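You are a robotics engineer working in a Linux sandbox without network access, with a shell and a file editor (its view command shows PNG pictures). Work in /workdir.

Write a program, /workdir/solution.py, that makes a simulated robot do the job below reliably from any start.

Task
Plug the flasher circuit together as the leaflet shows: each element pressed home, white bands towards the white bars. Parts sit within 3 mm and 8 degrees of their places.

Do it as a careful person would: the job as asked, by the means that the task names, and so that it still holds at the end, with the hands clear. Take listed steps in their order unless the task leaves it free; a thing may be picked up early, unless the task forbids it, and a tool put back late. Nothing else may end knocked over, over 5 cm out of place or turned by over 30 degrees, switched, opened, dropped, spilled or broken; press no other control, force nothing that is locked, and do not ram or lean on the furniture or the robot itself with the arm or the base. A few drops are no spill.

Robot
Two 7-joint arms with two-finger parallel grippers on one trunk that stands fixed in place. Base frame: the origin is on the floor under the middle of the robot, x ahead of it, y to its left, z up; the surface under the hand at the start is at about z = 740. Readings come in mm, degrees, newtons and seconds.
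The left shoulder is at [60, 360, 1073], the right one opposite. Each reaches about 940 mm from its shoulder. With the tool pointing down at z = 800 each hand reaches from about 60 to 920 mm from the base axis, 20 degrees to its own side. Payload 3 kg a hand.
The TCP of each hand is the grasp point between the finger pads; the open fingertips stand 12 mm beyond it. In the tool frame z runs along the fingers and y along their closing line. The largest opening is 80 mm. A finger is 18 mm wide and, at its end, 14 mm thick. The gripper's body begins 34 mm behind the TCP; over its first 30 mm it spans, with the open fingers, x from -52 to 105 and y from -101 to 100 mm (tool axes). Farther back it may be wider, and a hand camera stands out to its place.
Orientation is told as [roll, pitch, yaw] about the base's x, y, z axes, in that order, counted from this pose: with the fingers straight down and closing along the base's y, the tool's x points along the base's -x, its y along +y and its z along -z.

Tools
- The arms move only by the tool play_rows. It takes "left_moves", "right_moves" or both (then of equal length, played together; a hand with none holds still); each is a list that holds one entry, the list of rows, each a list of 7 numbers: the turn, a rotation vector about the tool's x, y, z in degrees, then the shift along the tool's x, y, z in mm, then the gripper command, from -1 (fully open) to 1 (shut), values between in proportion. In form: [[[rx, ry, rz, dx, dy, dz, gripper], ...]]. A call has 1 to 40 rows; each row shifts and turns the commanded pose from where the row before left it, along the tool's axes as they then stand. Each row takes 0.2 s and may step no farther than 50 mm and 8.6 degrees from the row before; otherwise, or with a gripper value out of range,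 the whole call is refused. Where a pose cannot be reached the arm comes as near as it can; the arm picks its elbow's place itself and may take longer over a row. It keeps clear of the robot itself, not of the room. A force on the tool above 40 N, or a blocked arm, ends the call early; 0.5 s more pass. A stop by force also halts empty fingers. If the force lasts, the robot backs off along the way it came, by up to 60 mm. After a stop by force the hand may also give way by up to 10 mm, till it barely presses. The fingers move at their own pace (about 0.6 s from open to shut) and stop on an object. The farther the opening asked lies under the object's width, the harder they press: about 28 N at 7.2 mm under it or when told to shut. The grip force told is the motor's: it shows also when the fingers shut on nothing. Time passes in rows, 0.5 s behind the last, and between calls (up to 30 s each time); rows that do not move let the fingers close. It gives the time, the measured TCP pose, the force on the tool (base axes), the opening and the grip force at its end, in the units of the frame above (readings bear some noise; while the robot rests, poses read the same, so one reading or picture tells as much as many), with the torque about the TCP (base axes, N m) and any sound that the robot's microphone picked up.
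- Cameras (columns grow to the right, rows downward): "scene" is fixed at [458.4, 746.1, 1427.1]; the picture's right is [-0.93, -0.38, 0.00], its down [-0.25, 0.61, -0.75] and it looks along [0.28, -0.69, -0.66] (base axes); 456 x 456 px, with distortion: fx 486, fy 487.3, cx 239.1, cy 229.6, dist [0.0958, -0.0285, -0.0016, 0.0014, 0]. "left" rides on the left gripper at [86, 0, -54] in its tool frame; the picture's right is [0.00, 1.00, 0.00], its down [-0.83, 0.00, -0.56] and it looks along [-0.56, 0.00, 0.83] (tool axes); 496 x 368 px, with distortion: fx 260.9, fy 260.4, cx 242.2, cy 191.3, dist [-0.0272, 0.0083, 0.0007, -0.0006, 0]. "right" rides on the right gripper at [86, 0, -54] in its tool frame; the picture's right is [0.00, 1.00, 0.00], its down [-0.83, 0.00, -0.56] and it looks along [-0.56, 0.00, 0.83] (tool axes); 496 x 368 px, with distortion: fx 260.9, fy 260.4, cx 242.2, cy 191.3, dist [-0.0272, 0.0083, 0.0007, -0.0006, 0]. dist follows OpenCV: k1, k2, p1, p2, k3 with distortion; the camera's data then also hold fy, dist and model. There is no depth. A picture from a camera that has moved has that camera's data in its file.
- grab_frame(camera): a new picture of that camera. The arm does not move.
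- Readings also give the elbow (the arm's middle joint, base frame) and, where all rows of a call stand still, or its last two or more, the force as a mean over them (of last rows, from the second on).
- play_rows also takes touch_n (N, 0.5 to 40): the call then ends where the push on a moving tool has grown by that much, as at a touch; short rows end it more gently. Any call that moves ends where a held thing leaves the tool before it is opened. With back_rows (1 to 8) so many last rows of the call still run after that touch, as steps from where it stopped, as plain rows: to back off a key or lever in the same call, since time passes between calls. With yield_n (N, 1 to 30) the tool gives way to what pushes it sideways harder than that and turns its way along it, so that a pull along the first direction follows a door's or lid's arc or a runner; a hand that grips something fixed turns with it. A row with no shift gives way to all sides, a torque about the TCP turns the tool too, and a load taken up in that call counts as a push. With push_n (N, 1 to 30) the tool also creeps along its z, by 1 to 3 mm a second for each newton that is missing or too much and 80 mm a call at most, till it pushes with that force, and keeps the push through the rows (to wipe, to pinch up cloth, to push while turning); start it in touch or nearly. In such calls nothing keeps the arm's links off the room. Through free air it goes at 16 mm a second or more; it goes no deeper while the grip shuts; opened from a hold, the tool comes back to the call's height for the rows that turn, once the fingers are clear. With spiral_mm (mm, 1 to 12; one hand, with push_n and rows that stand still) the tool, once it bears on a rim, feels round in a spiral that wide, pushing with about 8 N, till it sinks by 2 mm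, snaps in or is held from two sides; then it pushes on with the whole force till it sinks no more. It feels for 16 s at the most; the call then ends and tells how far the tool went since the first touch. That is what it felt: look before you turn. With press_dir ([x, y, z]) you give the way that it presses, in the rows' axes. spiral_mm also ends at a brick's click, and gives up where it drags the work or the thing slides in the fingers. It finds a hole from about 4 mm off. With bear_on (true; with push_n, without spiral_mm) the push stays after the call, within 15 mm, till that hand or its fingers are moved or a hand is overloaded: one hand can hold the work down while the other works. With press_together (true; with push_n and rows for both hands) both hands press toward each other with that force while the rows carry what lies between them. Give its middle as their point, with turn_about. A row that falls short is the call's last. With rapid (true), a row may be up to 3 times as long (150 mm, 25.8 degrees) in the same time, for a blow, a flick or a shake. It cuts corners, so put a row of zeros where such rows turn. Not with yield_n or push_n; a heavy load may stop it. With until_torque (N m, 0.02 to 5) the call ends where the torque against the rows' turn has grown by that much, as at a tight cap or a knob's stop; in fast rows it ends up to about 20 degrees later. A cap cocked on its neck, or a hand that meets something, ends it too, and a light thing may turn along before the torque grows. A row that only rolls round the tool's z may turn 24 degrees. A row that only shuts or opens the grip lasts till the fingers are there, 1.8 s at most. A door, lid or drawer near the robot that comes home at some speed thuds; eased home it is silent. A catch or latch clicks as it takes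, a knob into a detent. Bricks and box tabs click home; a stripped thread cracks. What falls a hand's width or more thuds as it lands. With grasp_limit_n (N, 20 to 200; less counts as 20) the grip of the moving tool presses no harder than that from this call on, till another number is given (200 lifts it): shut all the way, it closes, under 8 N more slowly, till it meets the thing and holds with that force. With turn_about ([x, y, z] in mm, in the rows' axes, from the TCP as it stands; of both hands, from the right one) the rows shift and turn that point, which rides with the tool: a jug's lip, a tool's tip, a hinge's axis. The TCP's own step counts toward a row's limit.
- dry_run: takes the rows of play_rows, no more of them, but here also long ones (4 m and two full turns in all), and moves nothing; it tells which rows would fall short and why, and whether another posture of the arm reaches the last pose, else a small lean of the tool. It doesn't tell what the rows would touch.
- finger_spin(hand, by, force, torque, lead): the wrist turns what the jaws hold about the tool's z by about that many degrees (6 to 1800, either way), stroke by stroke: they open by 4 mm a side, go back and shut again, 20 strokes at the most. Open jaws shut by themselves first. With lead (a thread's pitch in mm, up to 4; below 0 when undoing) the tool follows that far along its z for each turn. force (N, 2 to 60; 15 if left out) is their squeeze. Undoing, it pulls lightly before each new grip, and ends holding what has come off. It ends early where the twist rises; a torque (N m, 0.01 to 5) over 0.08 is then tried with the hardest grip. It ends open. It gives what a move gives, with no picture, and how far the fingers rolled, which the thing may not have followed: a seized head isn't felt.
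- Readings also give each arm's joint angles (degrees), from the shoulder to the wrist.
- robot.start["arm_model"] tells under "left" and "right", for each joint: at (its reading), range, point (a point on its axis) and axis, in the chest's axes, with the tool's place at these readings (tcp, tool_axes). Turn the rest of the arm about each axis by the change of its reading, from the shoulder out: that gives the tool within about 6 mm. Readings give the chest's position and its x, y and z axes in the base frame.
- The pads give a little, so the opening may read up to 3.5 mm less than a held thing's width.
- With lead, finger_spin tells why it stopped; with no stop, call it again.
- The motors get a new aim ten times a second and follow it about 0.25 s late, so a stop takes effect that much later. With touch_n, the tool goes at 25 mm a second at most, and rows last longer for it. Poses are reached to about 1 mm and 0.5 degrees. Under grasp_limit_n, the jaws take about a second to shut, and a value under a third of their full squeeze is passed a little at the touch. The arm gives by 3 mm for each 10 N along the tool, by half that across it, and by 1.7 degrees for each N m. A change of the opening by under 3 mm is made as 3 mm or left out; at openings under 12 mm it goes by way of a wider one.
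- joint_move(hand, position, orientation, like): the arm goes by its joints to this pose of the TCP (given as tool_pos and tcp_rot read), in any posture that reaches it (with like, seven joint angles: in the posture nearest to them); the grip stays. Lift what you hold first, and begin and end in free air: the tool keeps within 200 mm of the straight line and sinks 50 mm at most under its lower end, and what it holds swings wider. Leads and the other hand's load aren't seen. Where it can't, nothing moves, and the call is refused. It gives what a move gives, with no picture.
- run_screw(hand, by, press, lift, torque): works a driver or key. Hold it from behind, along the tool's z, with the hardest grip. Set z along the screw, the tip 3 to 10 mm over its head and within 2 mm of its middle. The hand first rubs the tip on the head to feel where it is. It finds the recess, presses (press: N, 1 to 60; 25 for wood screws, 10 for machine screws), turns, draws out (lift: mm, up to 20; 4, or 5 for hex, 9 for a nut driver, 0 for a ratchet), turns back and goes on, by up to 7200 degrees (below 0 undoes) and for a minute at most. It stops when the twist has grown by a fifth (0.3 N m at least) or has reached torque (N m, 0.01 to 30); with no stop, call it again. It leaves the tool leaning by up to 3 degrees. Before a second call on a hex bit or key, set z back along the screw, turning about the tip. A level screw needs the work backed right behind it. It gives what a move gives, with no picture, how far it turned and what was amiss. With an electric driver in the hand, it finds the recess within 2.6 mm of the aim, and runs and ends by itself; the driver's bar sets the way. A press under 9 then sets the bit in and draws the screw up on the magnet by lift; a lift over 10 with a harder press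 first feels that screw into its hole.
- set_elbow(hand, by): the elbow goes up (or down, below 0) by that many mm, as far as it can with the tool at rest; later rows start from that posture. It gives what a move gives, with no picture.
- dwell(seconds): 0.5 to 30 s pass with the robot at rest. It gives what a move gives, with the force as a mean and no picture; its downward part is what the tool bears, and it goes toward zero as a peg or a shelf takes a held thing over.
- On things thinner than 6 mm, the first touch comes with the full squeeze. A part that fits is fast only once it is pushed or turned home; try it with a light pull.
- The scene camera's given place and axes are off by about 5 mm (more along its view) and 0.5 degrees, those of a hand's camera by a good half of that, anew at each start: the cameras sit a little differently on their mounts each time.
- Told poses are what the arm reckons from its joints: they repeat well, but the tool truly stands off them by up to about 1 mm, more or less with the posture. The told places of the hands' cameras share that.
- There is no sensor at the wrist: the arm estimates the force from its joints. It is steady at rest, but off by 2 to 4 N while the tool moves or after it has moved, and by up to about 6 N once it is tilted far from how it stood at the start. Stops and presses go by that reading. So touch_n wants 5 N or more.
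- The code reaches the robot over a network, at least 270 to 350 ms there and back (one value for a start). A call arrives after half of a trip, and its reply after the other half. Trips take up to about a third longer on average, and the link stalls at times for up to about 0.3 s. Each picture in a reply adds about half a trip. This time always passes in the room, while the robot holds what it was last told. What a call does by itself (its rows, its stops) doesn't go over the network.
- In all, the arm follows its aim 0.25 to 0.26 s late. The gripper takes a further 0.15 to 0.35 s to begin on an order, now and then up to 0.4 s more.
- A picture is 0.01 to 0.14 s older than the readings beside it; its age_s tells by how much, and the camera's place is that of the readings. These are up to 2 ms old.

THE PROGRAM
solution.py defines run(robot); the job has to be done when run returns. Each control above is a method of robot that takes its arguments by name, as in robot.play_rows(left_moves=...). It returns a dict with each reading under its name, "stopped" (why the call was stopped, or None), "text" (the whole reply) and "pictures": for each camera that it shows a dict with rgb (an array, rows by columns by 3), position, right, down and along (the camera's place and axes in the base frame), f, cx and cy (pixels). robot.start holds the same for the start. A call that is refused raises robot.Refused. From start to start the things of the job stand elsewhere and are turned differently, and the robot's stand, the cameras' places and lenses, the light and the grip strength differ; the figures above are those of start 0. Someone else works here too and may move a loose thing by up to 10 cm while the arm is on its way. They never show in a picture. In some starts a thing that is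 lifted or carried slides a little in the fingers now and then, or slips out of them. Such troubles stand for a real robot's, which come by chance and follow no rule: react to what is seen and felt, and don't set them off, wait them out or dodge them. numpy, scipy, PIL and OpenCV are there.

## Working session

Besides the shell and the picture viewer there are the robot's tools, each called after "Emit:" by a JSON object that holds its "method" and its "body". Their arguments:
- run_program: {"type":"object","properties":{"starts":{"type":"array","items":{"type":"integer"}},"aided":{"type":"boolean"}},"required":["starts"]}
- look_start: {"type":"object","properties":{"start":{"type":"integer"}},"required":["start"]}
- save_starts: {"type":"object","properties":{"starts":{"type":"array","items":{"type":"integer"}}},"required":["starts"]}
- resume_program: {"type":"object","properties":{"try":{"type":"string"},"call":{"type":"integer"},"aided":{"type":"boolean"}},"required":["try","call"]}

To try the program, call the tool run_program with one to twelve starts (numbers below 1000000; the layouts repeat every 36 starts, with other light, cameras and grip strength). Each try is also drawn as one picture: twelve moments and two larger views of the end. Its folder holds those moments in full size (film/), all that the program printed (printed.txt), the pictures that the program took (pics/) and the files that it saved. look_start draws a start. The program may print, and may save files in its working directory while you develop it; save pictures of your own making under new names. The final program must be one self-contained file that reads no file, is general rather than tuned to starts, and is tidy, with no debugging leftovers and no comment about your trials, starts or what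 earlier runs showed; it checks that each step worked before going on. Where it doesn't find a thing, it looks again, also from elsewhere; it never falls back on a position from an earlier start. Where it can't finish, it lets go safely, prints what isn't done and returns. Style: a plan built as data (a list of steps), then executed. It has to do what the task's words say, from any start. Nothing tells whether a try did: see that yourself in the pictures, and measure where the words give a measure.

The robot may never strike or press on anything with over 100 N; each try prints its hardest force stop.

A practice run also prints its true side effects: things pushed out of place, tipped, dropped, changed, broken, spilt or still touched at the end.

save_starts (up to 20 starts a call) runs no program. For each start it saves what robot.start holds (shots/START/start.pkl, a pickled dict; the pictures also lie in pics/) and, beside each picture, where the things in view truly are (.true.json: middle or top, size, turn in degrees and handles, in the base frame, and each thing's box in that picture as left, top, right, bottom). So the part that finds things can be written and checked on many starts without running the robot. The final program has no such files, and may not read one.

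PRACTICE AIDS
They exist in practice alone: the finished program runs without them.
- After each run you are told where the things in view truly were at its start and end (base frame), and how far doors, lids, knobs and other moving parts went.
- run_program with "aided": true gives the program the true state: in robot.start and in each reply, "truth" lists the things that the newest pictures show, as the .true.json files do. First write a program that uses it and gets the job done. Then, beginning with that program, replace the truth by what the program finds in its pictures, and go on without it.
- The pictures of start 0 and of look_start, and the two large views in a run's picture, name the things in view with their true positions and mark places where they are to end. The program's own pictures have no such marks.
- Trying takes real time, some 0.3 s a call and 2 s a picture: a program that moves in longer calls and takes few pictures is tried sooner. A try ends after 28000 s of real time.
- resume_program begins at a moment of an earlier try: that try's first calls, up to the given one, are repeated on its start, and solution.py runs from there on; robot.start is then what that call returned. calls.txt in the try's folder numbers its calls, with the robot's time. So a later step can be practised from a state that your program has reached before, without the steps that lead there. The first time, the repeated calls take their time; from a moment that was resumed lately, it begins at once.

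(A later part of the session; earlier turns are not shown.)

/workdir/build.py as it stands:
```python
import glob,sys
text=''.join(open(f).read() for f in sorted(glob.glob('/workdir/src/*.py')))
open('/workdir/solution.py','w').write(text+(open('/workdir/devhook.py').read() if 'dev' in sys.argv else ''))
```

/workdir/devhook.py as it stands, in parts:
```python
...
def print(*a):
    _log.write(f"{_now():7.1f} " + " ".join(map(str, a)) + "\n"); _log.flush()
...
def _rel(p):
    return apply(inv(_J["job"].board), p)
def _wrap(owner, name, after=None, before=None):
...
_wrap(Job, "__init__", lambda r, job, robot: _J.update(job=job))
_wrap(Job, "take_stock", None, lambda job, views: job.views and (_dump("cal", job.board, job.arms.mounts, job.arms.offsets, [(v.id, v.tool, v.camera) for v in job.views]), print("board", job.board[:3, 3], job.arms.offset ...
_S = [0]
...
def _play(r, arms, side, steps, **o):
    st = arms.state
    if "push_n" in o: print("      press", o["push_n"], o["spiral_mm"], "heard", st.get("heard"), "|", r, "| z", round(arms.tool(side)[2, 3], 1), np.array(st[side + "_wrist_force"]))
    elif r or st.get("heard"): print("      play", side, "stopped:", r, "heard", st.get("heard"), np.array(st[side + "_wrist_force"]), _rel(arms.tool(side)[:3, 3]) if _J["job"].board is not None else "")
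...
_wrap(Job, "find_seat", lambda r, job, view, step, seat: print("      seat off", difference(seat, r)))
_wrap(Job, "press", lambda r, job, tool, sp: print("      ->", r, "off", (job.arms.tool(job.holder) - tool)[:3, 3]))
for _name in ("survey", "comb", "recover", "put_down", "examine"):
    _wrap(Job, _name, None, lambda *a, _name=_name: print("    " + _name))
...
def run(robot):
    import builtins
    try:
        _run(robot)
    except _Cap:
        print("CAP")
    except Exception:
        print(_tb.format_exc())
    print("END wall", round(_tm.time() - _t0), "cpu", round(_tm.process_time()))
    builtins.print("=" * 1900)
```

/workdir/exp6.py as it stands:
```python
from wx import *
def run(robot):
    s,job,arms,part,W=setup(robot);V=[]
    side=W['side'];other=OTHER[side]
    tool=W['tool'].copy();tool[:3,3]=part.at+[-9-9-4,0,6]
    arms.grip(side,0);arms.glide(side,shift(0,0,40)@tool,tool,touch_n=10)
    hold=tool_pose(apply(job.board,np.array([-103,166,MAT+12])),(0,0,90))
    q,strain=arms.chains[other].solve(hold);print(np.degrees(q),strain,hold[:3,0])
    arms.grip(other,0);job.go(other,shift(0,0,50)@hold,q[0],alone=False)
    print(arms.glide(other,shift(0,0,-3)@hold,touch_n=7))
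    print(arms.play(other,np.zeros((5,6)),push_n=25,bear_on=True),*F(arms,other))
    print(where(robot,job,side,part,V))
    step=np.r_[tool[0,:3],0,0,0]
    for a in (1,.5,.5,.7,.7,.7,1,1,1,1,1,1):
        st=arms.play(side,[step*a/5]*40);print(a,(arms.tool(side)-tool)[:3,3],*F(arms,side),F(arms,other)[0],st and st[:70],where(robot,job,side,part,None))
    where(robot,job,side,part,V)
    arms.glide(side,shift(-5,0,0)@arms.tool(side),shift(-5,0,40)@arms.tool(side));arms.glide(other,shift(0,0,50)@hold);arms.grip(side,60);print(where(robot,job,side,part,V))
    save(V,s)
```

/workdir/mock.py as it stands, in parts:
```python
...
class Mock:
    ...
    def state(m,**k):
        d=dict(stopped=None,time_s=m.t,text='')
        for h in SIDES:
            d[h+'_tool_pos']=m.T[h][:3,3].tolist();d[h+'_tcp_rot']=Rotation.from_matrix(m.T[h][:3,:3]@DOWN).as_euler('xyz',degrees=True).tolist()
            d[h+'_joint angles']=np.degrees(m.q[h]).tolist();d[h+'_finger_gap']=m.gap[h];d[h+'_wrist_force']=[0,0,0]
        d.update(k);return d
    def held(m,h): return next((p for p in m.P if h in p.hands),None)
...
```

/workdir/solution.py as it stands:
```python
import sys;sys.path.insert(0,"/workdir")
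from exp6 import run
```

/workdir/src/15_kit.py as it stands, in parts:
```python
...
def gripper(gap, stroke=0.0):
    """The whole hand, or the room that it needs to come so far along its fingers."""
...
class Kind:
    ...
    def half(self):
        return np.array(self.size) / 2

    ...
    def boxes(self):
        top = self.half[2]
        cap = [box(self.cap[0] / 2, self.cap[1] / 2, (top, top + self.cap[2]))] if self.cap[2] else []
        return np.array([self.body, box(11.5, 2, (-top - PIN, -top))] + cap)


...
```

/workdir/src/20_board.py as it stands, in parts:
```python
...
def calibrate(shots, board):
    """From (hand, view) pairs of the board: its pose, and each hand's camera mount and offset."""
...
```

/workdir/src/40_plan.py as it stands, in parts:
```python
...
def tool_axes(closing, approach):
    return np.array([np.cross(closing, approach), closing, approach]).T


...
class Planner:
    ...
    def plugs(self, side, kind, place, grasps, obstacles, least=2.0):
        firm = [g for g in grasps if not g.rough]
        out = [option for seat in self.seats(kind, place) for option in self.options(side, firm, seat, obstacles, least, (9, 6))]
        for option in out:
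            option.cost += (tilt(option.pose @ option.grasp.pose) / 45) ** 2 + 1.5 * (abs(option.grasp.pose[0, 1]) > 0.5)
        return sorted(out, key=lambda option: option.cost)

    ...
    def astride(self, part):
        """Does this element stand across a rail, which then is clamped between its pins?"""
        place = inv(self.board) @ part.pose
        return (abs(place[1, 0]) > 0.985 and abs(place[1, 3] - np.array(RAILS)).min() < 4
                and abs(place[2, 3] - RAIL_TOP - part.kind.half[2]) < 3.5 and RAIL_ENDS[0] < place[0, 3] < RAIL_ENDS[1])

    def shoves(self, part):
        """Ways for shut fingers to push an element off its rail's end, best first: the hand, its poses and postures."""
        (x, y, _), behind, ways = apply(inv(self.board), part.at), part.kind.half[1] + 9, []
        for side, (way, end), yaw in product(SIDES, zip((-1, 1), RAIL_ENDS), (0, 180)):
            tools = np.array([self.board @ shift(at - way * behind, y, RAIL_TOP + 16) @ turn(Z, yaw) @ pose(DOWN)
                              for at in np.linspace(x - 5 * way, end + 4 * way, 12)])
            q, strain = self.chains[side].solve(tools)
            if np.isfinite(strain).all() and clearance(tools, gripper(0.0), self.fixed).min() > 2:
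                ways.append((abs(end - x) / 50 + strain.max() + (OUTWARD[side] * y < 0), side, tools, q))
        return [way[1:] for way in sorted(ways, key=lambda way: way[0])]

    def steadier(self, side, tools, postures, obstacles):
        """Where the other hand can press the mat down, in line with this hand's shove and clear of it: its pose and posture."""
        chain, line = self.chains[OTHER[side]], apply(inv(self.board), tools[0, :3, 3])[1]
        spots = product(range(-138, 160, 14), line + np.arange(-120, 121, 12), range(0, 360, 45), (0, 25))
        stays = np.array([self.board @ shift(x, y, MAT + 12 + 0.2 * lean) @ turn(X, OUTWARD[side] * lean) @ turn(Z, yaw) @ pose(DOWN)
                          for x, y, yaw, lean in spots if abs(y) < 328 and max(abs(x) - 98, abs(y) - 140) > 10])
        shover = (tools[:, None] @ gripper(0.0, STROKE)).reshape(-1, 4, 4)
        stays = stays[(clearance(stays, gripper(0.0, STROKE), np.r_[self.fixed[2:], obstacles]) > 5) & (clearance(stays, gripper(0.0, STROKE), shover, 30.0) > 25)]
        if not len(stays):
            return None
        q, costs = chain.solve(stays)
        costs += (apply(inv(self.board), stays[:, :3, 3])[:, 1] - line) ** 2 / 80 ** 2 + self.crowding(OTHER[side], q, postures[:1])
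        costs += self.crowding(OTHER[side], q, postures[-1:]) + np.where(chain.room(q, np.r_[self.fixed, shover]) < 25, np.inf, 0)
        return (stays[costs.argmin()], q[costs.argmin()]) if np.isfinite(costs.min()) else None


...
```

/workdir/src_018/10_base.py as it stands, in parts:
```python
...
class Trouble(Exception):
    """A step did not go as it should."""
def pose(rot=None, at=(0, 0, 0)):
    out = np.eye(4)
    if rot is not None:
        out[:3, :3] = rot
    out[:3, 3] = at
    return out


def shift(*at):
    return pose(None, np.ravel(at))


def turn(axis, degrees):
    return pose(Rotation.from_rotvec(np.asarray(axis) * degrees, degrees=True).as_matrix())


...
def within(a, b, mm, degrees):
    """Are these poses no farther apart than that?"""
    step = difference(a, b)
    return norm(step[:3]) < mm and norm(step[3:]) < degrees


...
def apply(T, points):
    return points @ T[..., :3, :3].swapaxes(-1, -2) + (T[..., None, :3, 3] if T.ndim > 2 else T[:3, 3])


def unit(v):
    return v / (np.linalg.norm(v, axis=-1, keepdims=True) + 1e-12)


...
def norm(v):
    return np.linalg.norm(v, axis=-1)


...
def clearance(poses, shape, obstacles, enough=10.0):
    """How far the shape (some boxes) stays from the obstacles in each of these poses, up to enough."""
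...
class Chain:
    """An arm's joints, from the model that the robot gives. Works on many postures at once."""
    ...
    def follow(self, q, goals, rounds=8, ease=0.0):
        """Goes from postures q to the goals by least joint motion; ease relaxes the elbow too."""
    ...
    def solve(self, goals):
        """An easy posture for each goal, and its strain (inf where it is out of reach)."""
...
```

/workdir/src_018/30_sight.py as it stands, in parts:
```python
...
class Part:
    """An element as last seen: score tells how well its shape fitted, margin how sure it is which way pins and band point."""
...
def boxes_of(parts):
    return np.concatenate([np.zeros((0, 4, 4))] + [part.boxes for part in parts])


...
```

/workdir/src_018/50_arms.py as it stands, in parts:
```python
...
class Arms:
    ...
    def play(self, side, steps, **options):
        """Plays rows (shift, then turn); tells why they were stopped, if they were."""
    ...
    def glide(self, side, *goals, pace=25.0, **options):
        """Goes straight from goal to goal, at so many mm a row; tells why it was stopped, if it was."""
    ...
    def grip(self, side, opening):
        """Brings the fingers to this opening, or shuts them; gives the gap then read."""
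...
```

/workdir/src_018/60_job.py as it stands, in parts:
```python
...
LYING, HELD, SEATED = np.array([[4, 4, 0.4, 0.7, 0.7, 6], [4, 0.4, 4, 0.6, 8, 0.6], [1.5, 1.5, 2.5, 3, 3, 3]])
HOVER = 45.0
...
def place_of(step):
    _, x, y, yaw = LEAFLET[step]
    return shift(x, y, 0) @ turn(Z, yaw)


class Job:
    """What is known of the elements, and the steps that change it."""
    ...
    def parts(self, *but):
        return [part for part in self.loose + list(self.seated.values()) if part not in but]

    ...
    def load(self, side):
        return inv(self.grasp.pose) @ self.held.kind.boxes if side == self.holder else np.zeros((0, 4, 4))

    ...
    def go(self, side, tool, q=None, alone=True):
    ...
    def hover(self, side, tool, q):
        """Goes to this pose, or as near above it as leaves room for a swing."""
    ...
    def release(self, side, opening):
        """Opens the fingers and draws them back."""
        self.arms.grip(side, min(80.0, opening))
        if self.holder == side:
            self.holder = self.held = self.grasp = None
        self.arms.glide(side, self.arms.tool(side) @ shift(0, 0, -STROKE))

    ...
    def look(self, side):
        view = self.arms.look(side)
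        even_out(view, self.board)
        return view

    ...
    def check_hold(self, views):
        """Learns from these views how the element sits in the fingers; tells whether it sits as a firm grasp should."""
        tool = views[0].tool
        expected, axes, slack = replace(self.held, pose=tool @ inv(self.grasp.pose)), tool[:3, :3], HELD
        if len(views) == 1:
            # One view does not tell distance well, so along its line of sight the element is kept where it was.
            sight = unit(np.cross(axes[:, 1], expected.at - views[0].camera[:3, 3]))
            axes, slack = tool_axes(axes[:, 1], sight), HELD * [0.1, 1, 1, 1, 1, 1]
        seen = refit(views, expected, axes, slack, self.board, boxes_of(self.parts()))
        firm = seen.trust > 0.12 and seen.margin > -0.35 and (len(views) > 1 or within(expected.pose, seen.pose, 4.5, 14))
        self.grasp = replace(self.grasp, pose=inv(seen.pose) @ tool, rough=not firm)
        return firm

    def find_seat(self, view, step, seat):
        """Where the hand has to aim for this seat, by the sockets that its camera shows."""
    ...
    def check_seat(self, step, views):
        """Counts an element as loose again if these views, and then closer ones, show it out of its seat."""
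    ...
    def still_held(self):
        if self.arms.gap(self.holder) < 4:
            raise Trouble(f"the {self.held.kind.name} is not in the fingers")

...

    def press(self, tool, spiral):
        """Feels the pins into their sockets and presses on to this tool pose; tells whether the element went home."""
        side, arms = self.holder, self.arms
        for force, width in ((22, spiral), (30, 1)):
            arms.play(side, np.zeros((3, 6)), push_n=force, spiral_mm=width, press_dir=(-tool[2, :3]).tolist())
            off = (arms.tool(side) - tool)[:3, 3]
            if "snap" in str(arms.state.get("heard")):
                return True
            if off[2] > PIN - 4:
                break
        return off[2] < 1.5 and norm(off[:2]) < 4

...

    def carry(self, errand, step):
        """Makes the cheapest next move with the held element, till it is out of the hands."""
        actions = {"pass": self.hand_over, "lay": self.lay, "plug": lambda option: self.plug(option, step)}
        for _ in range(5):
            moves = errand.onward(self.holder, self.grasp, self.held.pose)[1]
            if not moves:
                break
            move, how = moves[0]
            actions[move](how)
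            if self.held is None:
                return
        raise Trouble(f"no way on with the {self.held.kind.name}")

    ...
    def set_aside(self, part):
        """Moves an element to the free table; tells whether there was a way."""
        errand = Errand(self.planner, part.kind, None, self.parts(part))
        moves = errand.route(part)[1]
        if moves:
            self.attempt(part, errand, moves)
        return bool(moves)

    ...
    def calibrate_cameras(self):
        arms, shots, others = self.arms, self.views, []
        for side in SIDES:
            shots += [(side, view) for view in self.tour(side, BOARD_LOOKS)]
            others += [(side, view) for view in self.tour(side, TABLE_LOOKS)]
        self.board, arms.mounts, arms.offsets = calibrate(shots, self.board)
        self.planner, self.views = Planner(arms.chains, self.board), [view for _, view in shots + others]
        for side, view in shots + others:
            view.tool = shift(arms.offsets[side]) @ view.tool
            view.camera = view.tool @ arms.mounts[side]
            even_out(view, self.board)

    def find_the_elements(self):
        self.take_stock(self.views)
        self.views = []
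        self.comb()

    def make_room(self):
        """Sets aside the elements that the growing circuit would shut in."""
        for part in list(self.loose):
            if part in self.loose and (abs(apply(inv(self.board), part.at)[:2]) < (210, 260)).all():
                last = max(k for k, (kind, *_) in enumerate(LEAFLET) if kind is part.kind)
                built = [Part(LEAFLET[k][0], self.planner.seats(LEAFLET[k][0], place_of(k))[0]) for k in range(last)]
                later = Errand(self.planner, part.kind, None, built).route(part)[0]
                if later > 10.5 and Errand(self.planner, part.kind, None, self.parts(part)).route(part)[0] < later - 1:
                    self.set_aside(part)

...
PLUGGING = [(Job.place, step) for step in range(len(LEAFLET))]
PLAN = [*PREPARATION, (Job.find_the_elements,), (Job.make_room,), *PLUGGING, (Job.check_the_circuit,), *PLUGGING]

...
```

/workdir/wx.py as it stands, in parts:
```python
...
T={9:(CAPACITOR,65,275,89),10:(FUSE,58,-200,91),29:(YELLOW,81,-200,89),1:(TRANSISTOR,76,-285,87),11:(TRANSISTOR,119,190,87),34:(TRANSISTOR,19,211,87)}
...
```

```bash
cd /workdir; python - <<'EOF'
def sub(f,a,b,n=1):
    t=open(f).read();assert t.count(a)>=1,(f,a);open(f,'w').write(t.replace(a,b) if n==0 else t.replace(a,b,n))
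J='src/60_job.py'
sub(J,'''            # One view does not tell distance well, so along its line of sight the element is kept where it was.
            sight = unit(np.cross(axes[:, 1], expected.at - views[0].camera[:3, 3]))
            axes, slack = tool_axes(axes[:, 1], sight), HELD * [0.1, 1, 1, 1, 1, 1]
''','''            # One view tells neither distance nor turn well, so it only corrects a shift across its line of sight.
            sight = unit(np.cross(axes[:, 1], expected.at - views[0].camera[:3, 3]))
            axes, slack = tool_axes(axes[:, 1], sight), HELD * [0.1, 1, 0.7, 1, 0.12, 1]
''')
sub(J,'''firm = seen.trust > 0.12 and seen.margin > -0.35 and (len(views) > 1 or within(expected.pose, seen.pose, 4.5, 14))''',
'''firm = seen.trust > 0.12 and seen.margin > -0.5 and (len(views) > 1 or within(expected.pose, seen.pose, 5, 6))''')
a=open(J).read();i=a.index('    def press(self');j=a.index('    def carry(self')
a=a[:i]+'''    def press(self, tool, opening, spiral):
        """Feels the pins into their sockets and presses till they snap; gives how high the hand stays over this pose."""
        side, arms, down = self.holder, self.arms, (-tool[2, :3]).tolist()
        arms.play(side, np.zeros((3, 6)), push_n=25, spiral_mm=spiral, press_dir=down)
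        for regrip in (False, True, True, None):
            height = (arms.tool(side) - tool)[2, 3]
            if "snap" in str(arms.state.get("heard")):
                return 0.0
            if regrip is None or abs(height) > PIN - 3.5:
                return height
            if regrip:
                # Pins that are partly in would lift the board; let go, they come to stand as the sockets want them.
                arms.grip(side, opening)
                arms.glide(side, shift(0, 0, max(height, 1.5)) @ tool)
                arms.grip(side, 0)
                self.still_held()
            arms.play(side, np.zeros((15, 6)), push_n=30, press_dir=down)

    def plug(self, option, step):
        side, arms, kind = self.holder, self.arms, self.held.kind
        self.hover(side, shift(0, 0, HOVER) @ option.pose @ self.grasp.pose, option.q)
        for spiral in (3, 5):
            self.still_held()
            view = self.look(side)
            if not (self.check_hold([view]) and self.planner.plugs(side, kind, place_of(step), [self.grasp], boxes_of(self.parts()), 0.0)):
                return
            tool = self.find_seat(view, step, option.pose) @ self.grasp.pose
            arms.glide(side, shift(0, 0, HOVER) @ tool, shift(0, 0, PIN + 9) @ tool)
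            self.still_held()
            arms.glide(side, shift(0, 0, PIN + 2.5) @ tool, touch_n=8)
            self.still_held()
            if self.press(tool, option.opening, spiral) <= PIN - 3.5:
                self.held.pose, self.seated[step] = option.pose, self.held
                self.release(side, option.opening)
                self.check_seat(step, [self.look(side)])
                return self.planner.tried.clear()
            arms.glide(side, shift(0, 0, HOVER) @ tool, pace=12)
        raise Trouble(f"the pins of the {kind.name} do not find their sockets")

    def shove(self, part):
        """Slides an element that clamps a rail off the rail's end, while the other hand holds the mat down."""
        arms = self.arms
        for side, tools, postures in self.planner.shoves(part):
            sweep = np.r_[(tools[:, None] @ gripper(0.0)).reshape(-1, 4, 4), (tools @ inv(tools[0]))[:, None] @ part.boxes[0]]
            for other in list(self.loose):
                if other is not part and clearance(other.pose[None], other.kind.boxes, sweep)[0] < 3:
                    self.set_aside(other)
            stay = self.planner.steadier(side, tools, postures, boxes_of(self.parts()))
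            if stay is not None and clearance(tools, gripper(0.0), boxes_of(self.parts(part))).min() > 1:
                break
        else:
            raise Trouble(f"no way to slide the {part.kind.name} off its rail")
        helper = OTHER[side]
        for hand, tool, q in ((side, tools[0], postures[0]), (helper, *stay)):
            arms.grip(hand, 0)
            above = shift(0, 0, HOVER) @ tool
            self.go(hand, above, arms.chains[hand].follow(q[None], above[None])[0][0], alone=hand == side)
            arms.glide(hand, tool, touch_n=7)
        arms.play(helper, np.zeros((5, 6)), push_n=25, bear_on=True)
        for _ in range(12):
            if not arms.glide(side, tools[-1], pace=0.2, touch_n=28) and within(arms.tool(side), tools[-1], 2.5, 3):
                break
        for hand in (helper, side):
            arms.glide(hand, shift(0, 0, STROKE) @ arms.tool(hand))

'''+a[j:]
open(J,'w').write(a)
sub(J,'''        self.board, arms.mounts, arms.offsets = calibrate(shots, self.board)
''','''        self.board, arms.mounts, offsets = calibrate(shots, self.board)
        arms.offsets = {side: arms.offsets[side] + offsets[side] for side in SIDES}
''')
sub(J,'view.tool = shift(arms.offsets[side]) @ view.tool','view.tool = shift(offsets[side]) @ view.tool')
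sub(J,'''    def make_room(self):''','''    def free_the_rails(self):
        """Frees the elements that clamp a rail; as that shakes the mat, all is then measured anew."""
        for _ in range(3):
            for part in [part for part in self.loose if self.planner.astride(part)][:1]:
                print(f"  {part.kind.name}: slide it off its rail")
                self.shove(part)
                self.loose = []
                self.calibrate_cameras()
                self.find_the_elements()

    def make_room(self):''')
sub(J,'(Job.find_the_elements,), (Job.make_room,)','(Job.find_the_elements,), (Job.free_the_rails,), (Job.make_room,)')
sub('devhook.py','o["spiral_mm"]','o.get("spiral_mm")')
sub('devhook.py','lambda r, job, tool, sp:','lambda r, job, tool, op, sp:')
EOF
cat > t_shove.py <<'EOF'
from dev import *
import json
from wx import T
for s in (9,10,29):
    st=pickle.load(open(f'shots/{s}/start.pkl','rb'));B=shift(*pickle.load(open('boards.pkl','rb'))[s],770);pl=Planner({h:Chain(st,h) for h in SIDES},B)
    kind,x,y,yaw=T[s];part=Part(kind,B@shift(x,y,-1)@turn(Z,yaw));obs=[]
    for t in json.load(open(f'shots/{s}/pics/000_scene.true.json'))['things']:
        c=np.array(t['centre'])
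        if norm(c-part.at)>10:
            obs.append(shift(*c[:2],0)@turn(Z,t['yaw'])@box(19,19,t['foot_top_z']))
            if abs(c[1]-part.at[1])<140: print('   ',t['name'],apply(inv(B),c))
    obs=np.array(obs);print(s,pl.astride(part))
    for side,tools,q in pl.shoves(part):
        t0=time.time();r=pl.steadier(side,tools,q,np.r_[obs,part.boxes])
        print(side,apply(inv(B),tools[[0,-1],:3,3]).ravel(),tools[0,:3,0],clearance(tools,gripper(0.),obs).min(),None if r is None else (apply(inv(B),r[0][:3,3]),r[0][:3,0],np.degrees(r[1]).round()),round(time.time()-t0,1))
EOF
export OMP_NUM_THREADS=1; python t_shove.py
```

```text
    supply block [-28. 266.  -6.]
    key element [-143.  194.  -15.]
    large resistor element [129. 155. -15.]
    green lamp element [-24. 200.  -2.]
    link plug [ 32. 311. -18.]
9 True
left [ 42.  275.    6.  139.5 275.    6. ] [-1.  0.  0.] 5.999999999999453 (array([-138.,  251.,   -7.]), array([-0.71, -0.64, -0.3 ]), array([ 38.,  49.,  13., 100.,  30.,  15., -28.])) 4.8
left [ 42.  275.    6.  139.5 275.    6. ] [ 1. -0.  0.] 5.999999999999453 (array([-138.,  251.,   -7.]), array([-0.71, -0.64, -0.3 ]), array([ 38.,  49.,  13., 100.,  30.,  15., -28.])) 4.6
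left [  88.   275.     6.  -112.5  275.     6. ] [-1.  0.  0.] -18.99999999999816 None 4.7
left [  88.   275.     6.  -112.5  275.     6. ] [ 1. -0.  0.] -18.99999999999816 None 4.6
    diode element [   2. -247.  -15.]
    small resistor element [ 139. -122.  -15.]
    large resistor element [  88. -335.  -15.]
    red lamp element [ -67. -164.  -15.]
    capacitor element [ 118. -200.   -3.]
    transistor element [ 182. -323.  -17.]
    link plug [-178. -130.  -24.]
10 True
right [  35.  -200.     6.   139.5 -200.     6. ] [-1.  0.  0.] -18.99999999999747 (array([-138., -152.,   -7.]), array([-0.  , -0.91,  0.42]), array([48., 48.,  3., 98., 46., 19., 98.])) 5.3
right [  81.  -200.     6.  -112.5 -200.     6. ] [ 1. -0.  0.] 2.3092638912203256e-13 None 5.2
right [  81.  -200.     6.  -112.5 -200.     6. ] [-1.  0.  0.] 2.3092638912203256e-13 None 5.1
    fuse element [ -24. -200.   -4.]
    diode element [ 131. -320.  -15.]
    large resistor element [  40. -330.  -15.]
    red lamp element [-213. -258.  -21.]
29 True
right [ 104.  -200.     6.  -112.5 -200.     6. ] [-1.  0.  0.] -18.227270702020455 None 5.2
right [ 104.  -200.     6.  -112.5 -200.     6. ] [ 1. -0.  0.] -18.227270702020455 None 5.3
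```

```bash
cd /workdir; python - <<'EOF'
def sub(f,a,b,n=1):
    t=open(f).read();assert t.count(a)>=1,(f,a);open(f,'w').write(t.replace(a,b) if n==0 else t.replace(a,b,n))
P='src/40_plan.py'
a=open(P).read();i=a.index('        (x, y, _), behind, ways');j=a.index('    def steadier')
a=a[:i]+'''        (x, y, _), ways = apply(inv(self.board), part.at), []
        for side, (way, end), yaw, lean in product(SIDES, zip((-1, 1), RAIL_ENDS), (0, 180), (0, 15)):
            hand = turn(Y, -way * lean) @ shift(-9 * way, 0, 12) @ turn(Z, yaw) @ pose(DOWN)
            tools = np.array([self.board @ shift(at - way * part.kind.half[1], y, RAIL_TOP + 4.5 + 0.3 * lean) @ hand
                              for at in np.linspace(x - 5 * way, end + 4 * way, 12)])
            q, strain = self.chains[side].solve(tools)
            if np.isfinite(strain).all() and clearance(tools, gripper(0.0), self.fixed).min() > 2:
                ways.append((abs(end - x) / 50 + strain.max() + (OUTWARD[side] * y < 0) + lean / 50, side, tools, q))
        return [way[1:] for way in sorted(ways, key=lambda way: way[0])]

'''+a[j:]
open(P,'w').write(a)
EOF
export OMP_NUM_THREADS=1; python t_shove.py | grep -v "^    "
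```

```text
9 True
left [ 42.  275.    6.5 139.5 275.    6.5] [-1.  0.  0.] 6.49999999999941 (array([-138.,  251.,   -7.]), array([-0.71, -0.64, -0.3 ]), array([ 38.,  49.,  13., 100.,  30.,  15., -28.])) 4.4
left [ 42.  275.    6.5 139.5 275.    6.5] [ 1. -0.  0.] 6.49999999999941 (array([-138.,  251.,   -7.]), array([-0.71, -0.64, -0.3 ]), array([ 38.,  49.,  13., 100.,  30.,  15., -28.])) 4.1
left [ 39.2  275.     8.26 136.7  275.     8.26] [-0.97  0.   -0.26] 6.341257188153559 None 5.0
left [ 39.2  275.     8.26 136.7  275.     8.26] [ 0.97 -0.    0.26] 6.341257188153559 None 5.0
left [  88.   275.     6.5 -112.5  275.     6.5] [-1.  0.  0.] -18.499999999998202 None 4.5
left [  88.   275.     6.5 -112.5  275.     6.5] [ 1. -0.  0.] -18.499999999998202 None 4.3
left [  90.8   275.      8.26 -109.7   275.      8.26] [-0.97  0.    0.26] -18.658742811844284 None 5.2
left [  90.8   275.      8.26 -109.7   275.      8.26] [ 0.97 -0.   -0.26] -18.658742811844284 None 5.1
10 True
right [  35.  -200.     6.5  139.5 -200.     6.5] [-1.  0.  0.] -18.99999999999747 (array([-138., -152.,   -7.]), array([-0.  , -0.91,  0.42]), array([48., 48.,  3., 98., 46., 19., 98.])) 5.4
right [  32.2  -200.      8.26  136.7  -200.      8.26] [ 0.97 -0.    0.26] -18.99999999999747 (array([-138.,  -80.,  -12.]), array([-1.,  0.,  0.]), array([ 46.,  45.,   0., 102.,   0.,  33.,  46.])) 6.0
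right [  32.2  -200.      8.26  136.7  -200.      8.26] [-0.97  0.   -0.26] -18.99999999999747 (array([-138.,  -80.,  -12.]), array([-0.71,  0.71,  0.  ]), array([ 46.,  45.,   0., 102.,   0.,  33.,   1.])) 6.5
right [  81.  -200.     6.5 -112.5 -200.     6.5] [ 1. -0.  0.] 0.5000000000001847 None 5.3
right [  81.  -200.     6.5 -112.5 -200.     6.5] [-1.  0.  0.] 0.5000000000001847 None 5.1
right [  83.8  -200.      8.26 -109.7  -200.      8.26] [ 0.97 -0.   -0.26] 0.34125718815480965 None 5.9
right [  83.8  -200.      8.26 -109.7  -200.      8.26] [-0.97  0.    0.26] 0.34125718815480965 None 5.9
29 True
right [  55.2  -200.      8.26  136.7  -200.      8.26] [-0.97  0.   -0.26] 10.0 (array([-138., -104.,   -7.]), array([ 0.  ,  0.91, -0.42]), array([ 28.,  45.,  13., 106.,  37.,  17., -88.])) 5.8
right [  55.2  -200.      8.26  136.7  -200.      8.26] [ 0.97 -0.    0.26] 10.0 (array([-138., -104.,   -7.]), array([ 0.  ,  0.91, -0.42]), array([ 28.,  45.,  13., 106.,  37.,  17., -88.])) 6.5
right [ 104.  -200.     6.5 -112.5 -200.     6.5] [-1.  0.  0.] -18.227270702020455 None 5.0
right [ 104.  -200.     6.5 -112.5 -200.     6.5] [ 1. -0.  0.] -18.227270702020455 None 5.3
```

```bash
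cd /workdir; python - <<'EOF'
t=open('devhook.py').read()
t=t.replace('''for _name in ("survey", "comb"''','''_wrap(Arms, "glide", lambda r, arms, side, *g, **k: k.get("pace", 25) < 1 and print("      shove at", _rel(arms.tool(side)[:3, 3]), np.array(arms.state[side + "_wrist_force"]), np.array(arms.state[OTHER[side] + "_wrist_force"])))
for _name in ("survey", "comb"''')
t=t.replace('print("board", job.board[:3, 3], job.arms.offsets)','print("board", job.board[:3, 3], round(np.degrees(job.board[1, 0]), 2), job.arms.offsets)')
open('devhook.py','w').write(t)
EOF
python build.py dev; echo 'PLAN[:] = PLAN[:4]' >> solution.py
```

```text
(no output)
```

Emit:
{"method": "run_program", "body": {"starts": [9,10,29]}}

```text
start 9: the program ran to its end; ended at 132 s after 70 calls; force stops 0; side effects: none; picture: runs/025_start9/film.png
truly, at the start (base frame, mm): supply block middle [622.0, 191.0, 764.0], turned -3.0 degrees; fuse element middle [626.0, -275.0, 766.0], turned 90.0 degrees; key element middle [507.0, 119.0, 755.0], turned -144.0 degrees; diode element middle [594.0, -423.0, 749.0], turned 0.0 degrees; small resistor element middle [514.0, 22.0, 755.0], turned 162.0 degrees; small resistor element middle [680.0, -242.0, 755.0], turned 93.0 degrees; large resistor element middle [779.0, 80.0, 755.0], turned 135.0 degrees; large resistor element middle [638.0, -321.0, 755.0], turned -89.0 degrees; red lamp element middle [458.0, -385.0, 749.0], turned -59.0 degrees; green lamp element middle [626.0, 125.0, 768.0], turned -90.0 degrees; capacitor element middle [715.0, 200.0, 768.0], turned 89.0 degrees; capacitor element middle [753.0, -244.0, 755.0], turned 85.0 degrees; transistor element middle [787.0, -400.0, 755.0], turned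 -83.0 degrees; transistor element middle [792.0, -163.0, 755.0], turned 84.0 degrees; link plug middle [682.0, 236.0, 752.0], turned -81.0 degrees; link plug middle [428.0, -214.0, 746.0], turned 137.0 degrees
truly, at the end (base frame, mm): supply block middle [622.0, 191.0, 764.0], turned -3.0 degrees; fuse element middle [626.0, -275.0, 766.0], turned 90.0 degrees; key element middle [507.0, 119.0, 755.0], turned -144.0 degrees; diode element middle [594.0, -423.0, 749.0], turned 0.0 degrees; small resistor element middle [514.0, 22.0, 755.0], turned 162.0 degrees; small resistor element middle [680.0, -242.0, 755.0], turned 93.0 degrees; large resistor element middle [779.0, 80.0, 755.0], turned 135.0 degrees; large resistor element middle [638.0, -321.0, 755.0], turned -89.0 degrees; red lamp element middle [458.0, -385.0, 749.0], turned -59.0 degrees; green lamp element middle [626.0, 125.0, 768.0], turned -90.0 degrees; capacitor element middle [715.0, 200.0, 768.0], turned 89.0 degrees; capacitor element middle [753.0, -244.0, 755.0], turned 85.0 degrees; transistor element middle [787.0, -400.0, 755.0], turned -83.0 degrees; transistor element middle [792.0, -163.0, 755.0], turned 84.0 degrees; link plug middle [682.0, 236.0, 752.0], turned -81.0 degrees; link plug middle [428.0, -214.0, 746.0], turned 137.0 degrees
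============================================================================================================================================================================================================================================================================================================================================================================================================================================================================================================================================================================================================================================================================================================================================================================================================================================================================================================================================================================================================================================================================================================================================================================================================================================================================================================================================================================================================================================================================================================================================================================================================================================================================================================================================================================================================================================================================================================================================================================

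start 10: the program ran to its end; ended at 89 s after 58 calls; force stops 0; side effects: none; picture: runs/025_start10/film.png
truly, at the start (base frame, mm): supply block middle [702.0, 213.0, 760.0], turned -65.0 degrees; fuse element middle [708.0, -225.0, 766.0], turned -179.0 degrees; key element middle [522.0, -56.0, 755.0], turned -79.0 degrees; diode element middle [652.0, -272.0, 755.0], turned 6.0 degrees; small resistor element middle [480.0, 271.0, 752.0], turned -180.0 degrees; small resistor element middle [789.0, -147.0, 755.0], turned -146.0 degrees; large resistor element middle [793.0, 170.0, 765.0], turned -133.0 degrees; large resistor element middle [738.0, -360.0, 755.0], turned -107.0 degrees; red lamp element middle [583.0, -189.0, 755.0], turned -139.0 degrees; green lamp element middle [698.0, 147.0, 755.0], turned -5.0 degrees; capacitor element middle [598.0, 214.0, 755.0], turned 12.0 degrees; capacitor element middle [768.0, -225.0, 767.0], turned 0.0 degrees; transistor element middle [832.0, -348.0, 753.0], turned 0.0 degrees; transistor element middle [788.0, 117.0, 755.0], turned -99.0 degrees; link plug middle [806.0, 302.0, 752.0], turned -64.0 degrees; link plug middle [472.0, -155.0, 746.0], turned 179.0 degrees
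truly, at the end (base frame, mm): supply block middle [702.0, 213.0, 760.0], turned -65.0 degrees; fuse element middle [708.0, -225.0, 766.0], turned -179.0 degrees; key element middle [522.0, -56.0, 755.0], turned -79.0 degrees; diode element middle [652.0, -272.0, 755.0], turned 6.0 degrees; small resistor element middle [480.0, 271.0, 752.0], turned -180.0 degrees; large resistor element middle [793.0, 170.0, 765.0], turned -133.0 degrees; red lamp element middle [583.0, -189.0, 755.0], turned -139.0 degrees; green lamp element middle [698.0, 147.0, 755.0], turned -5.0 degrees; capacitor element middle [598.0, 214.0, 755.0], turned 12.0 degrees; capacitor element middle [768.0, -225.0, 767.0], turned 0.0 degrees; transistor element middle [832.0, -348.0, 753.0], turned 0.0 degrees; transistor element middle [788.0, 117.0, 755.0], turned -99.0 degrees; link plug middle [806.0, 302.0, 752.0], turned -64.0 degrees; link plug middle [472.0, -155.0, 746.0], turned 179.0 degrees; flasher plug board middle [650.0, -25.0, 758.0], turned -90.0 degrees; folded club t-shirt middle [614.0, 437.0, 771.0], turned -89.0 degrees
================================================================================================================================================================================================================================================================================================================================================================================================================================================================================================================================================================================================================================================================================================================================================================================================================================================================================================================================================================================================================================================================================================================================================================================================================================================================================================================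============================================================================================================================================================================================================================================================================================================================================================================================================================================================================================================================================================================================================================================================

start 29: the program ran to its end; ended at 115 s after 66 calls; force stops 0; side effects: none; picture: runs/025_start29/film.png
truly, at the start (base frame, mm): supply block middle [887.0, 283.0, 759.0], turned -107.0 degrees; fuse element middle [676.0, -175.0, 766.0], turned 90.0 degrees; key element middle [551.0, 252.0, 755.0], turned 34.0 degrees; diode element middle [831.0, -295.0, 755.0], turned -100.0 degrees; small resistor element middle [464.0, 10.0, 749.0], turned -25.0 degrees; small resistor element middle [781.0, -175.0, 765.0], turned -1.0 degrees; large resistor element middle [835.0, 182.0, 755.0], turned 97.0 degrees; large resistor element middle [740.0, -305.0, 755.0], turned -95.0 degrees; red lamp element middle [487.0, -233.0, 749.0], turned 13.0 degrees; green lamp element middle [676.0, 225.0, 768.0], turned -90.0 degrees; capacitor element middle [674.0, 266.0, 755.0], turned -150.0 degrees; capacitor element middle [833.0, 73.0, 755.0], turned -89.0 degrees; transistor element middle [690.0, -318.0, 754.0], turned -90.0 degrees; transistor element middle [794.0, 255.0, 755.0], turned -100.0 degrees; link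 plug middle [853.0, 338.0, 752.0], turned -7.0 degrees; link plug middle [543.0, -21.0, 750.0], turned 23.0 degrees
truly, at the end (base frame, mm): supply block middle [887.0, 283.0, 759.0], turned -107.0 degrees; fuse element middle [676.0, -175.0, 766.0], turned 90.0 degrees; key element middle [551.0, 252.0, 755.0], turned 34.0 degrees; diode element middle [831.0, -295.0, 755.0], turned -100.0 degrees; small resistor element middle [781.0, -175.0, 765.0], turned -1.0 degrees; large resistor element middle [835.0, 182.0, 755.0], turned 97.0 degrees; large resistor element middle [740.0, -305.0, 755.0], turned -95.0 degrees; red lamp element middle [487.0, -233.0, 749.0], turned 13.0 degrees; green lamp element middle [676.0, 225.0, 768.0], turned -90.0 degrees; capacitor element middle [674.0, 266.0, 755.0], turned -150.0 degrees; capacitor element middle [833.0, 73.0, 755.0], turned -89.0 degrees; transistor element middle [690.0, -318.0, 754.0], turned -90.0 degrees; transistor element middle [794.0, 255.0, 755.0], turned -100.0 degrees; link plug middle [853.0, 338.0, 752.0], turned -7.0 degrees; flasher leaflet middle [980.0, 25.0, 873.0], turned -90.0 degrees; folded club t-shirt middle [665.0, 487.0, 771.0], turned -89.0 degrees
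============================================================================================================================================================================================================================================================================================================================================================================================================================================================================================================================================================================================================================================================================================================================================================================================================================================================================================================================================================================================================================================================================================================================================================================================================================================================================================================================================================================================================================================================================================================================================================================================================================================================================================================================================================================================================================================================================================================================================================================
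```

```bash
cd /workdir; for s in 9 10 29; do echo == $s; cut -c1-900 runs/025_start$s/log.txt; done
```

```text
== 9
   84.5 board [650.1 -75.3 770.2] -0.11 {'left': array([-0.2, -0.2, -0.2]), 'right': array([0.2, 0.2, 0.1])}
   84.5     search 16 -> [('red l', [-191.0, -311.0, -21.0], 1.36, 0.5), ('green', [-25.0, 200.0, -1.0], 1.51, 0.69), ('diode', [-56.0, -352.0, -21.0], 1.09, 0.26), ('suppl', [-28.0, 265.0, -0.0], 1.21, 0.55), ('trans', [142.0, -92.0, -15.0], 1.12, 0.53), ('trans', [139.0, -323.0, -15.0], 0.88, 0.2), ('orang', [-13.0, -241.0, -15.0], 1.09, 0.6), ('orang', [132.0, 152.0, -15.0], 1.01, 0.56), ('capac', [65.0, 275.0, -1.0], 1.1, 0.3), ('capac', [105.0, -168.0, -15.0], 1.02, 0.29), ('yello', [-135.0, 92.0, -15.0], 1.29, 0.68), ('yello', [29.0, -163.0, -15.0], 1.25, 0.57), ('key', [-145.0, 196.0, -16.0], 1.1, 0.55), ('fuse', [-24.0, -199.0, -0.0], 0.68, 0.3), ('link', [25.0, 310.0, -18.0], 1.14, 0.92), ('link', [-218.0, -133.0, -24.0], 0.61, 0.65)]
   84.5     examine
  113.9       fit fuse v[29, 30, 31] [ -23.8 -199.9   -0.5] s0.60 m0.32
  113.9     examine
  130.8       fit link v[32, 33, 34] [-217.7 -134.3  -24.4] s0.65 m0.79
  130.8     comb
  130.8   capacitor: slide it off its rail
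  130.8 Traceback (most recent call last):
  File "solution.py", line 1970, in run
    _run(robot)
    ~~~~^^^^^^^
  File "solution.py", line 1898, in run
    if not carry_out(job, *entry) and (entry in PREPARATION or job.held is not None):
           ~~~~~~~~~^^^^^^^^^^^^^
  File "solution.py", line 1888, in carry_out
    action(job, *arguments)
    ~~~~~~^^^^^^^^^^^^^^^^^
  File "solution.py", line 1818, in free_the_rails
    self.shove(part)
    ~~~~~~~~~~^^^^^^
  File "solution.py", line 1678, in shove
    sweep = np.r_[(tools[:, None] @ gripper(0.0)).reshape(-1, 4, 4), (tools @ inv(tools[0]))[:, None] @ part.boxes[0]]
            ~~~~~^^^^^^^^^^^^^^^^^^^^^^^^^^^^^^^^^^^^^^^^^^^^^^^^^^^^^^^^^^^^^^^^^^^^^^^^^^^^^^^^^^^^^^^^^^^^^^^^^^^^^
    res = self.concatenate(tuple(objs), axis=axis)
ValueError: all the input arrays must have same number of dimensions, but the array at index 0 has 3 dimension(s) and the array at index 1 has 4 dimension(s)

  130.8 END wall 159 cpu 21
== 10
   87.9 board [649.9 -24.9 770.1] -0.06 {'left': array([ 0.1,  0.2, -0.1]), 'right': array([-0.1, -0.2,  0.1])}
   87.9     search 16 -> [('red l', [-68.0, -167.0, -15.0], 1.17, 0.52), ('green', [49.0, 172.0, -15.0], 1.28, 0.46), ('diode', [3.0, -252.0, -15.0], 1.15, 0.45), ('suppl', [54.0, 234.0, -5.0], 1.18, 0.51), ('trans', [137.0, 145.0, -15.0], 1.13, 0.47), ('trans', [184.0, -321.0, -18.0], 0.81, 0.14), ('orang', [143.0, 194.0, -1.0], 1.0, 0.34), ('orang', [90.0, -331.0, -15.0], 0.95, 0.28), ('capac', [-51.0, 237.0, -15.0], 1.33, 0.69), ('capac', [118.0, -200.0, -1.0], 1.12, 0.14), ('yello', [143.0, -119.0, -15.0], 1.16, 0.37), ('yello', [-167.0, 299.0, -18.0], 1.13, 0.49), ('key', [-131.0, -32.0, -15.0], 1.18, 0.5), ('fuse', [58.0, -200.0, -0.0], 0.81, 0.33), ('link', [150.0, 323.0, -18.0],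 0.92, 0.8), ('link', [-177.0, -123.0, -24.0], 0.79, 0.64)]
   87.9     comb
   87.9   fuse: slide it off its rail
   87.9 Traceback (most recent call last):
  File "solution.py", line 1970, in run
    _run(robot)
    ~~~~^^^^^^^
  File "solution.py", line 1898, in run
    if not carry_out(job, *entry) and (entry in PREPARATION or job.held is not None):
           ~~~~~~~~~^^^^^^^^^^^^^
  File "solution.py", line 1888, in carry_out
    action(job, *arguments)
    ~~~~~~^^^^^^^^^^^^^^^^^
  File "solution.py", line 1818, in free_the_rails
    self.shove(part)
    ~~~~~~~~~~^^^^^^
  File "solution.py", line 1678, in shove
    sweep = np.r_[(tools[:, None] @ gripper(0.0)).reshape(-1, 4, 4), (tools @ inv(tools[0]))[:, None] @ part.boxes[0]]
            ~~~~~^^^^^^^^^^^^^^^^^^^^^^^^^^^^^^^^^^^^^^^^^^^^^^^^^^^^^^^^^^^^^^^^^^^^^^^^^^^^^^^^^^^^^^^^^^^^^^^^^^^^^
    res = self.concatenate(tuple(objs), axis=axis)
ValueError: all the input arrays must have same number of dimensions, but the array at index 0 has 3 dimension(s) and the array at index 1 has 4 dimension(s)

   87.9 END wall 113 cpu 17
== 29
   84.0 board [700.3  24.9 769.8] -0.08 {'left': array([ 0.2, -0.3, -0.1]), 'right': array([-0.2,  0.3,  0.2])}
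   84.0     search 16 -> [('red l', [-212.0, -256.0, -20.0], 1.18, 0.5), ('green', [-25.0, 200.0, -1.0], 1.51, 0.65), ('diode', [125.0, -319.0, -15.0], 1.11, 0.61), ('suppl', [190.0, 257.0, -5.0], 0.67, 0.11), ('trans', [92.0, 233.0, -15.0], 1.01, 0.46), ('trans', [-13.0, -345.0, -16.0], 0.95, 0.4), ('orang', [135.0, 153.0, -15.0], 0.99, 0.54), ('orang', [45.0, -327.0, -15.0], 0.94, 0.37), ('capac', [-27.0, 243.0, -14.0], 1.22, 0.47), ('capac', [130.0, 48.0, -15.0], 1.15, 0.21), ('yello', [81.0, -200.0, -0.0], 1.38, 0.44), ('yello', [-240.0, -13.0, -21.0], 1.24, 0.64), ('key', [-148.0, 225.0, -15.0], 1.12, 0.55), ('fuse', [-24.0, -200.0, -0.0], 0.87, 0.39), ('link', [-154.0, -52.0, -19.0], 0.89, 0.73), ('link', [151.0, 307.0, -18.0], 0.73, 0.58)]
   84.0     examine
  114.7       fit supply v[29, 30, 31] [189.9 257.7  -5. ] s0.82 m0.17
  114.7     comb
  114.7   yellow resistor: slide it off its rail
  114.7 Traceback (most recent call last):
  File "solution.py", line 1970, in run
    _run(robot)
    ~~~~^^^^^^^
  File "solution.py", line 1898, in run
    if not carry_out(job, *entry) and (entry in PREPARATION or job.held is not None):
           ~~~~~~~~~^^^^^^^^^^^^^
  File "solution.py", line 1888, in carry_out
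    action(job, *arguments)
    ~~~~~~^^^^^^^^^^^^^^^^^
  File "solution.py", line 1818, in free_the_rails
    self.shove(part)
    ~~~~~~~~~~^^^^^^
  File "solution.py", line 1678, in shove
    sweep = np.r_[(tools[:, None] @ gripper(0.0)).reshape(-1, 4, 4), (tools @ inv(tools[0]))[:, None] @ part.boxes[0]]
            ~~~~~^^^^^^^^^^^^^^^^^^^^^^^^^^^^^^^^^^^^^^^^^^^^^^^^^^^^^^^^^^^^^^^^^^^^^^^^^^^^^^^^^^^^^^^^^^^^^^^^^^^^^
    res = self.concatenate(tuple(objs), axis=axis)
ValueError: all the input arrays must have same number of dimensions, but the array at index 0 has 3 dimension(s) and the array at index 1 has 4 dimension(s)

  114.7 END wall 141 cpu 18
```

```bash
cd /workdir; sed -i 's|(tools @ inv(tools\[0\]))\[:, None\] @ part.boxes\[0\]\]|tools @ inv(tools[0]) @ part.boxes[0]]|' src/60_job.py; grep -n "sweep = " src/60_job.py; python build.py dev; echo 'PLAN[:] = PLAN[:4]' >> solution.py; sed -i 's/builtins.print("=" \* 1900)/builtins.print("=")/' solution.py devhook.py
```

```text
310:            sweep = np.r_[(tools[:, None] @ gripper(0.0)).reshape(-1, 4, 4), tools @ inv(tools[0]) @ part.boxes[0]]
```

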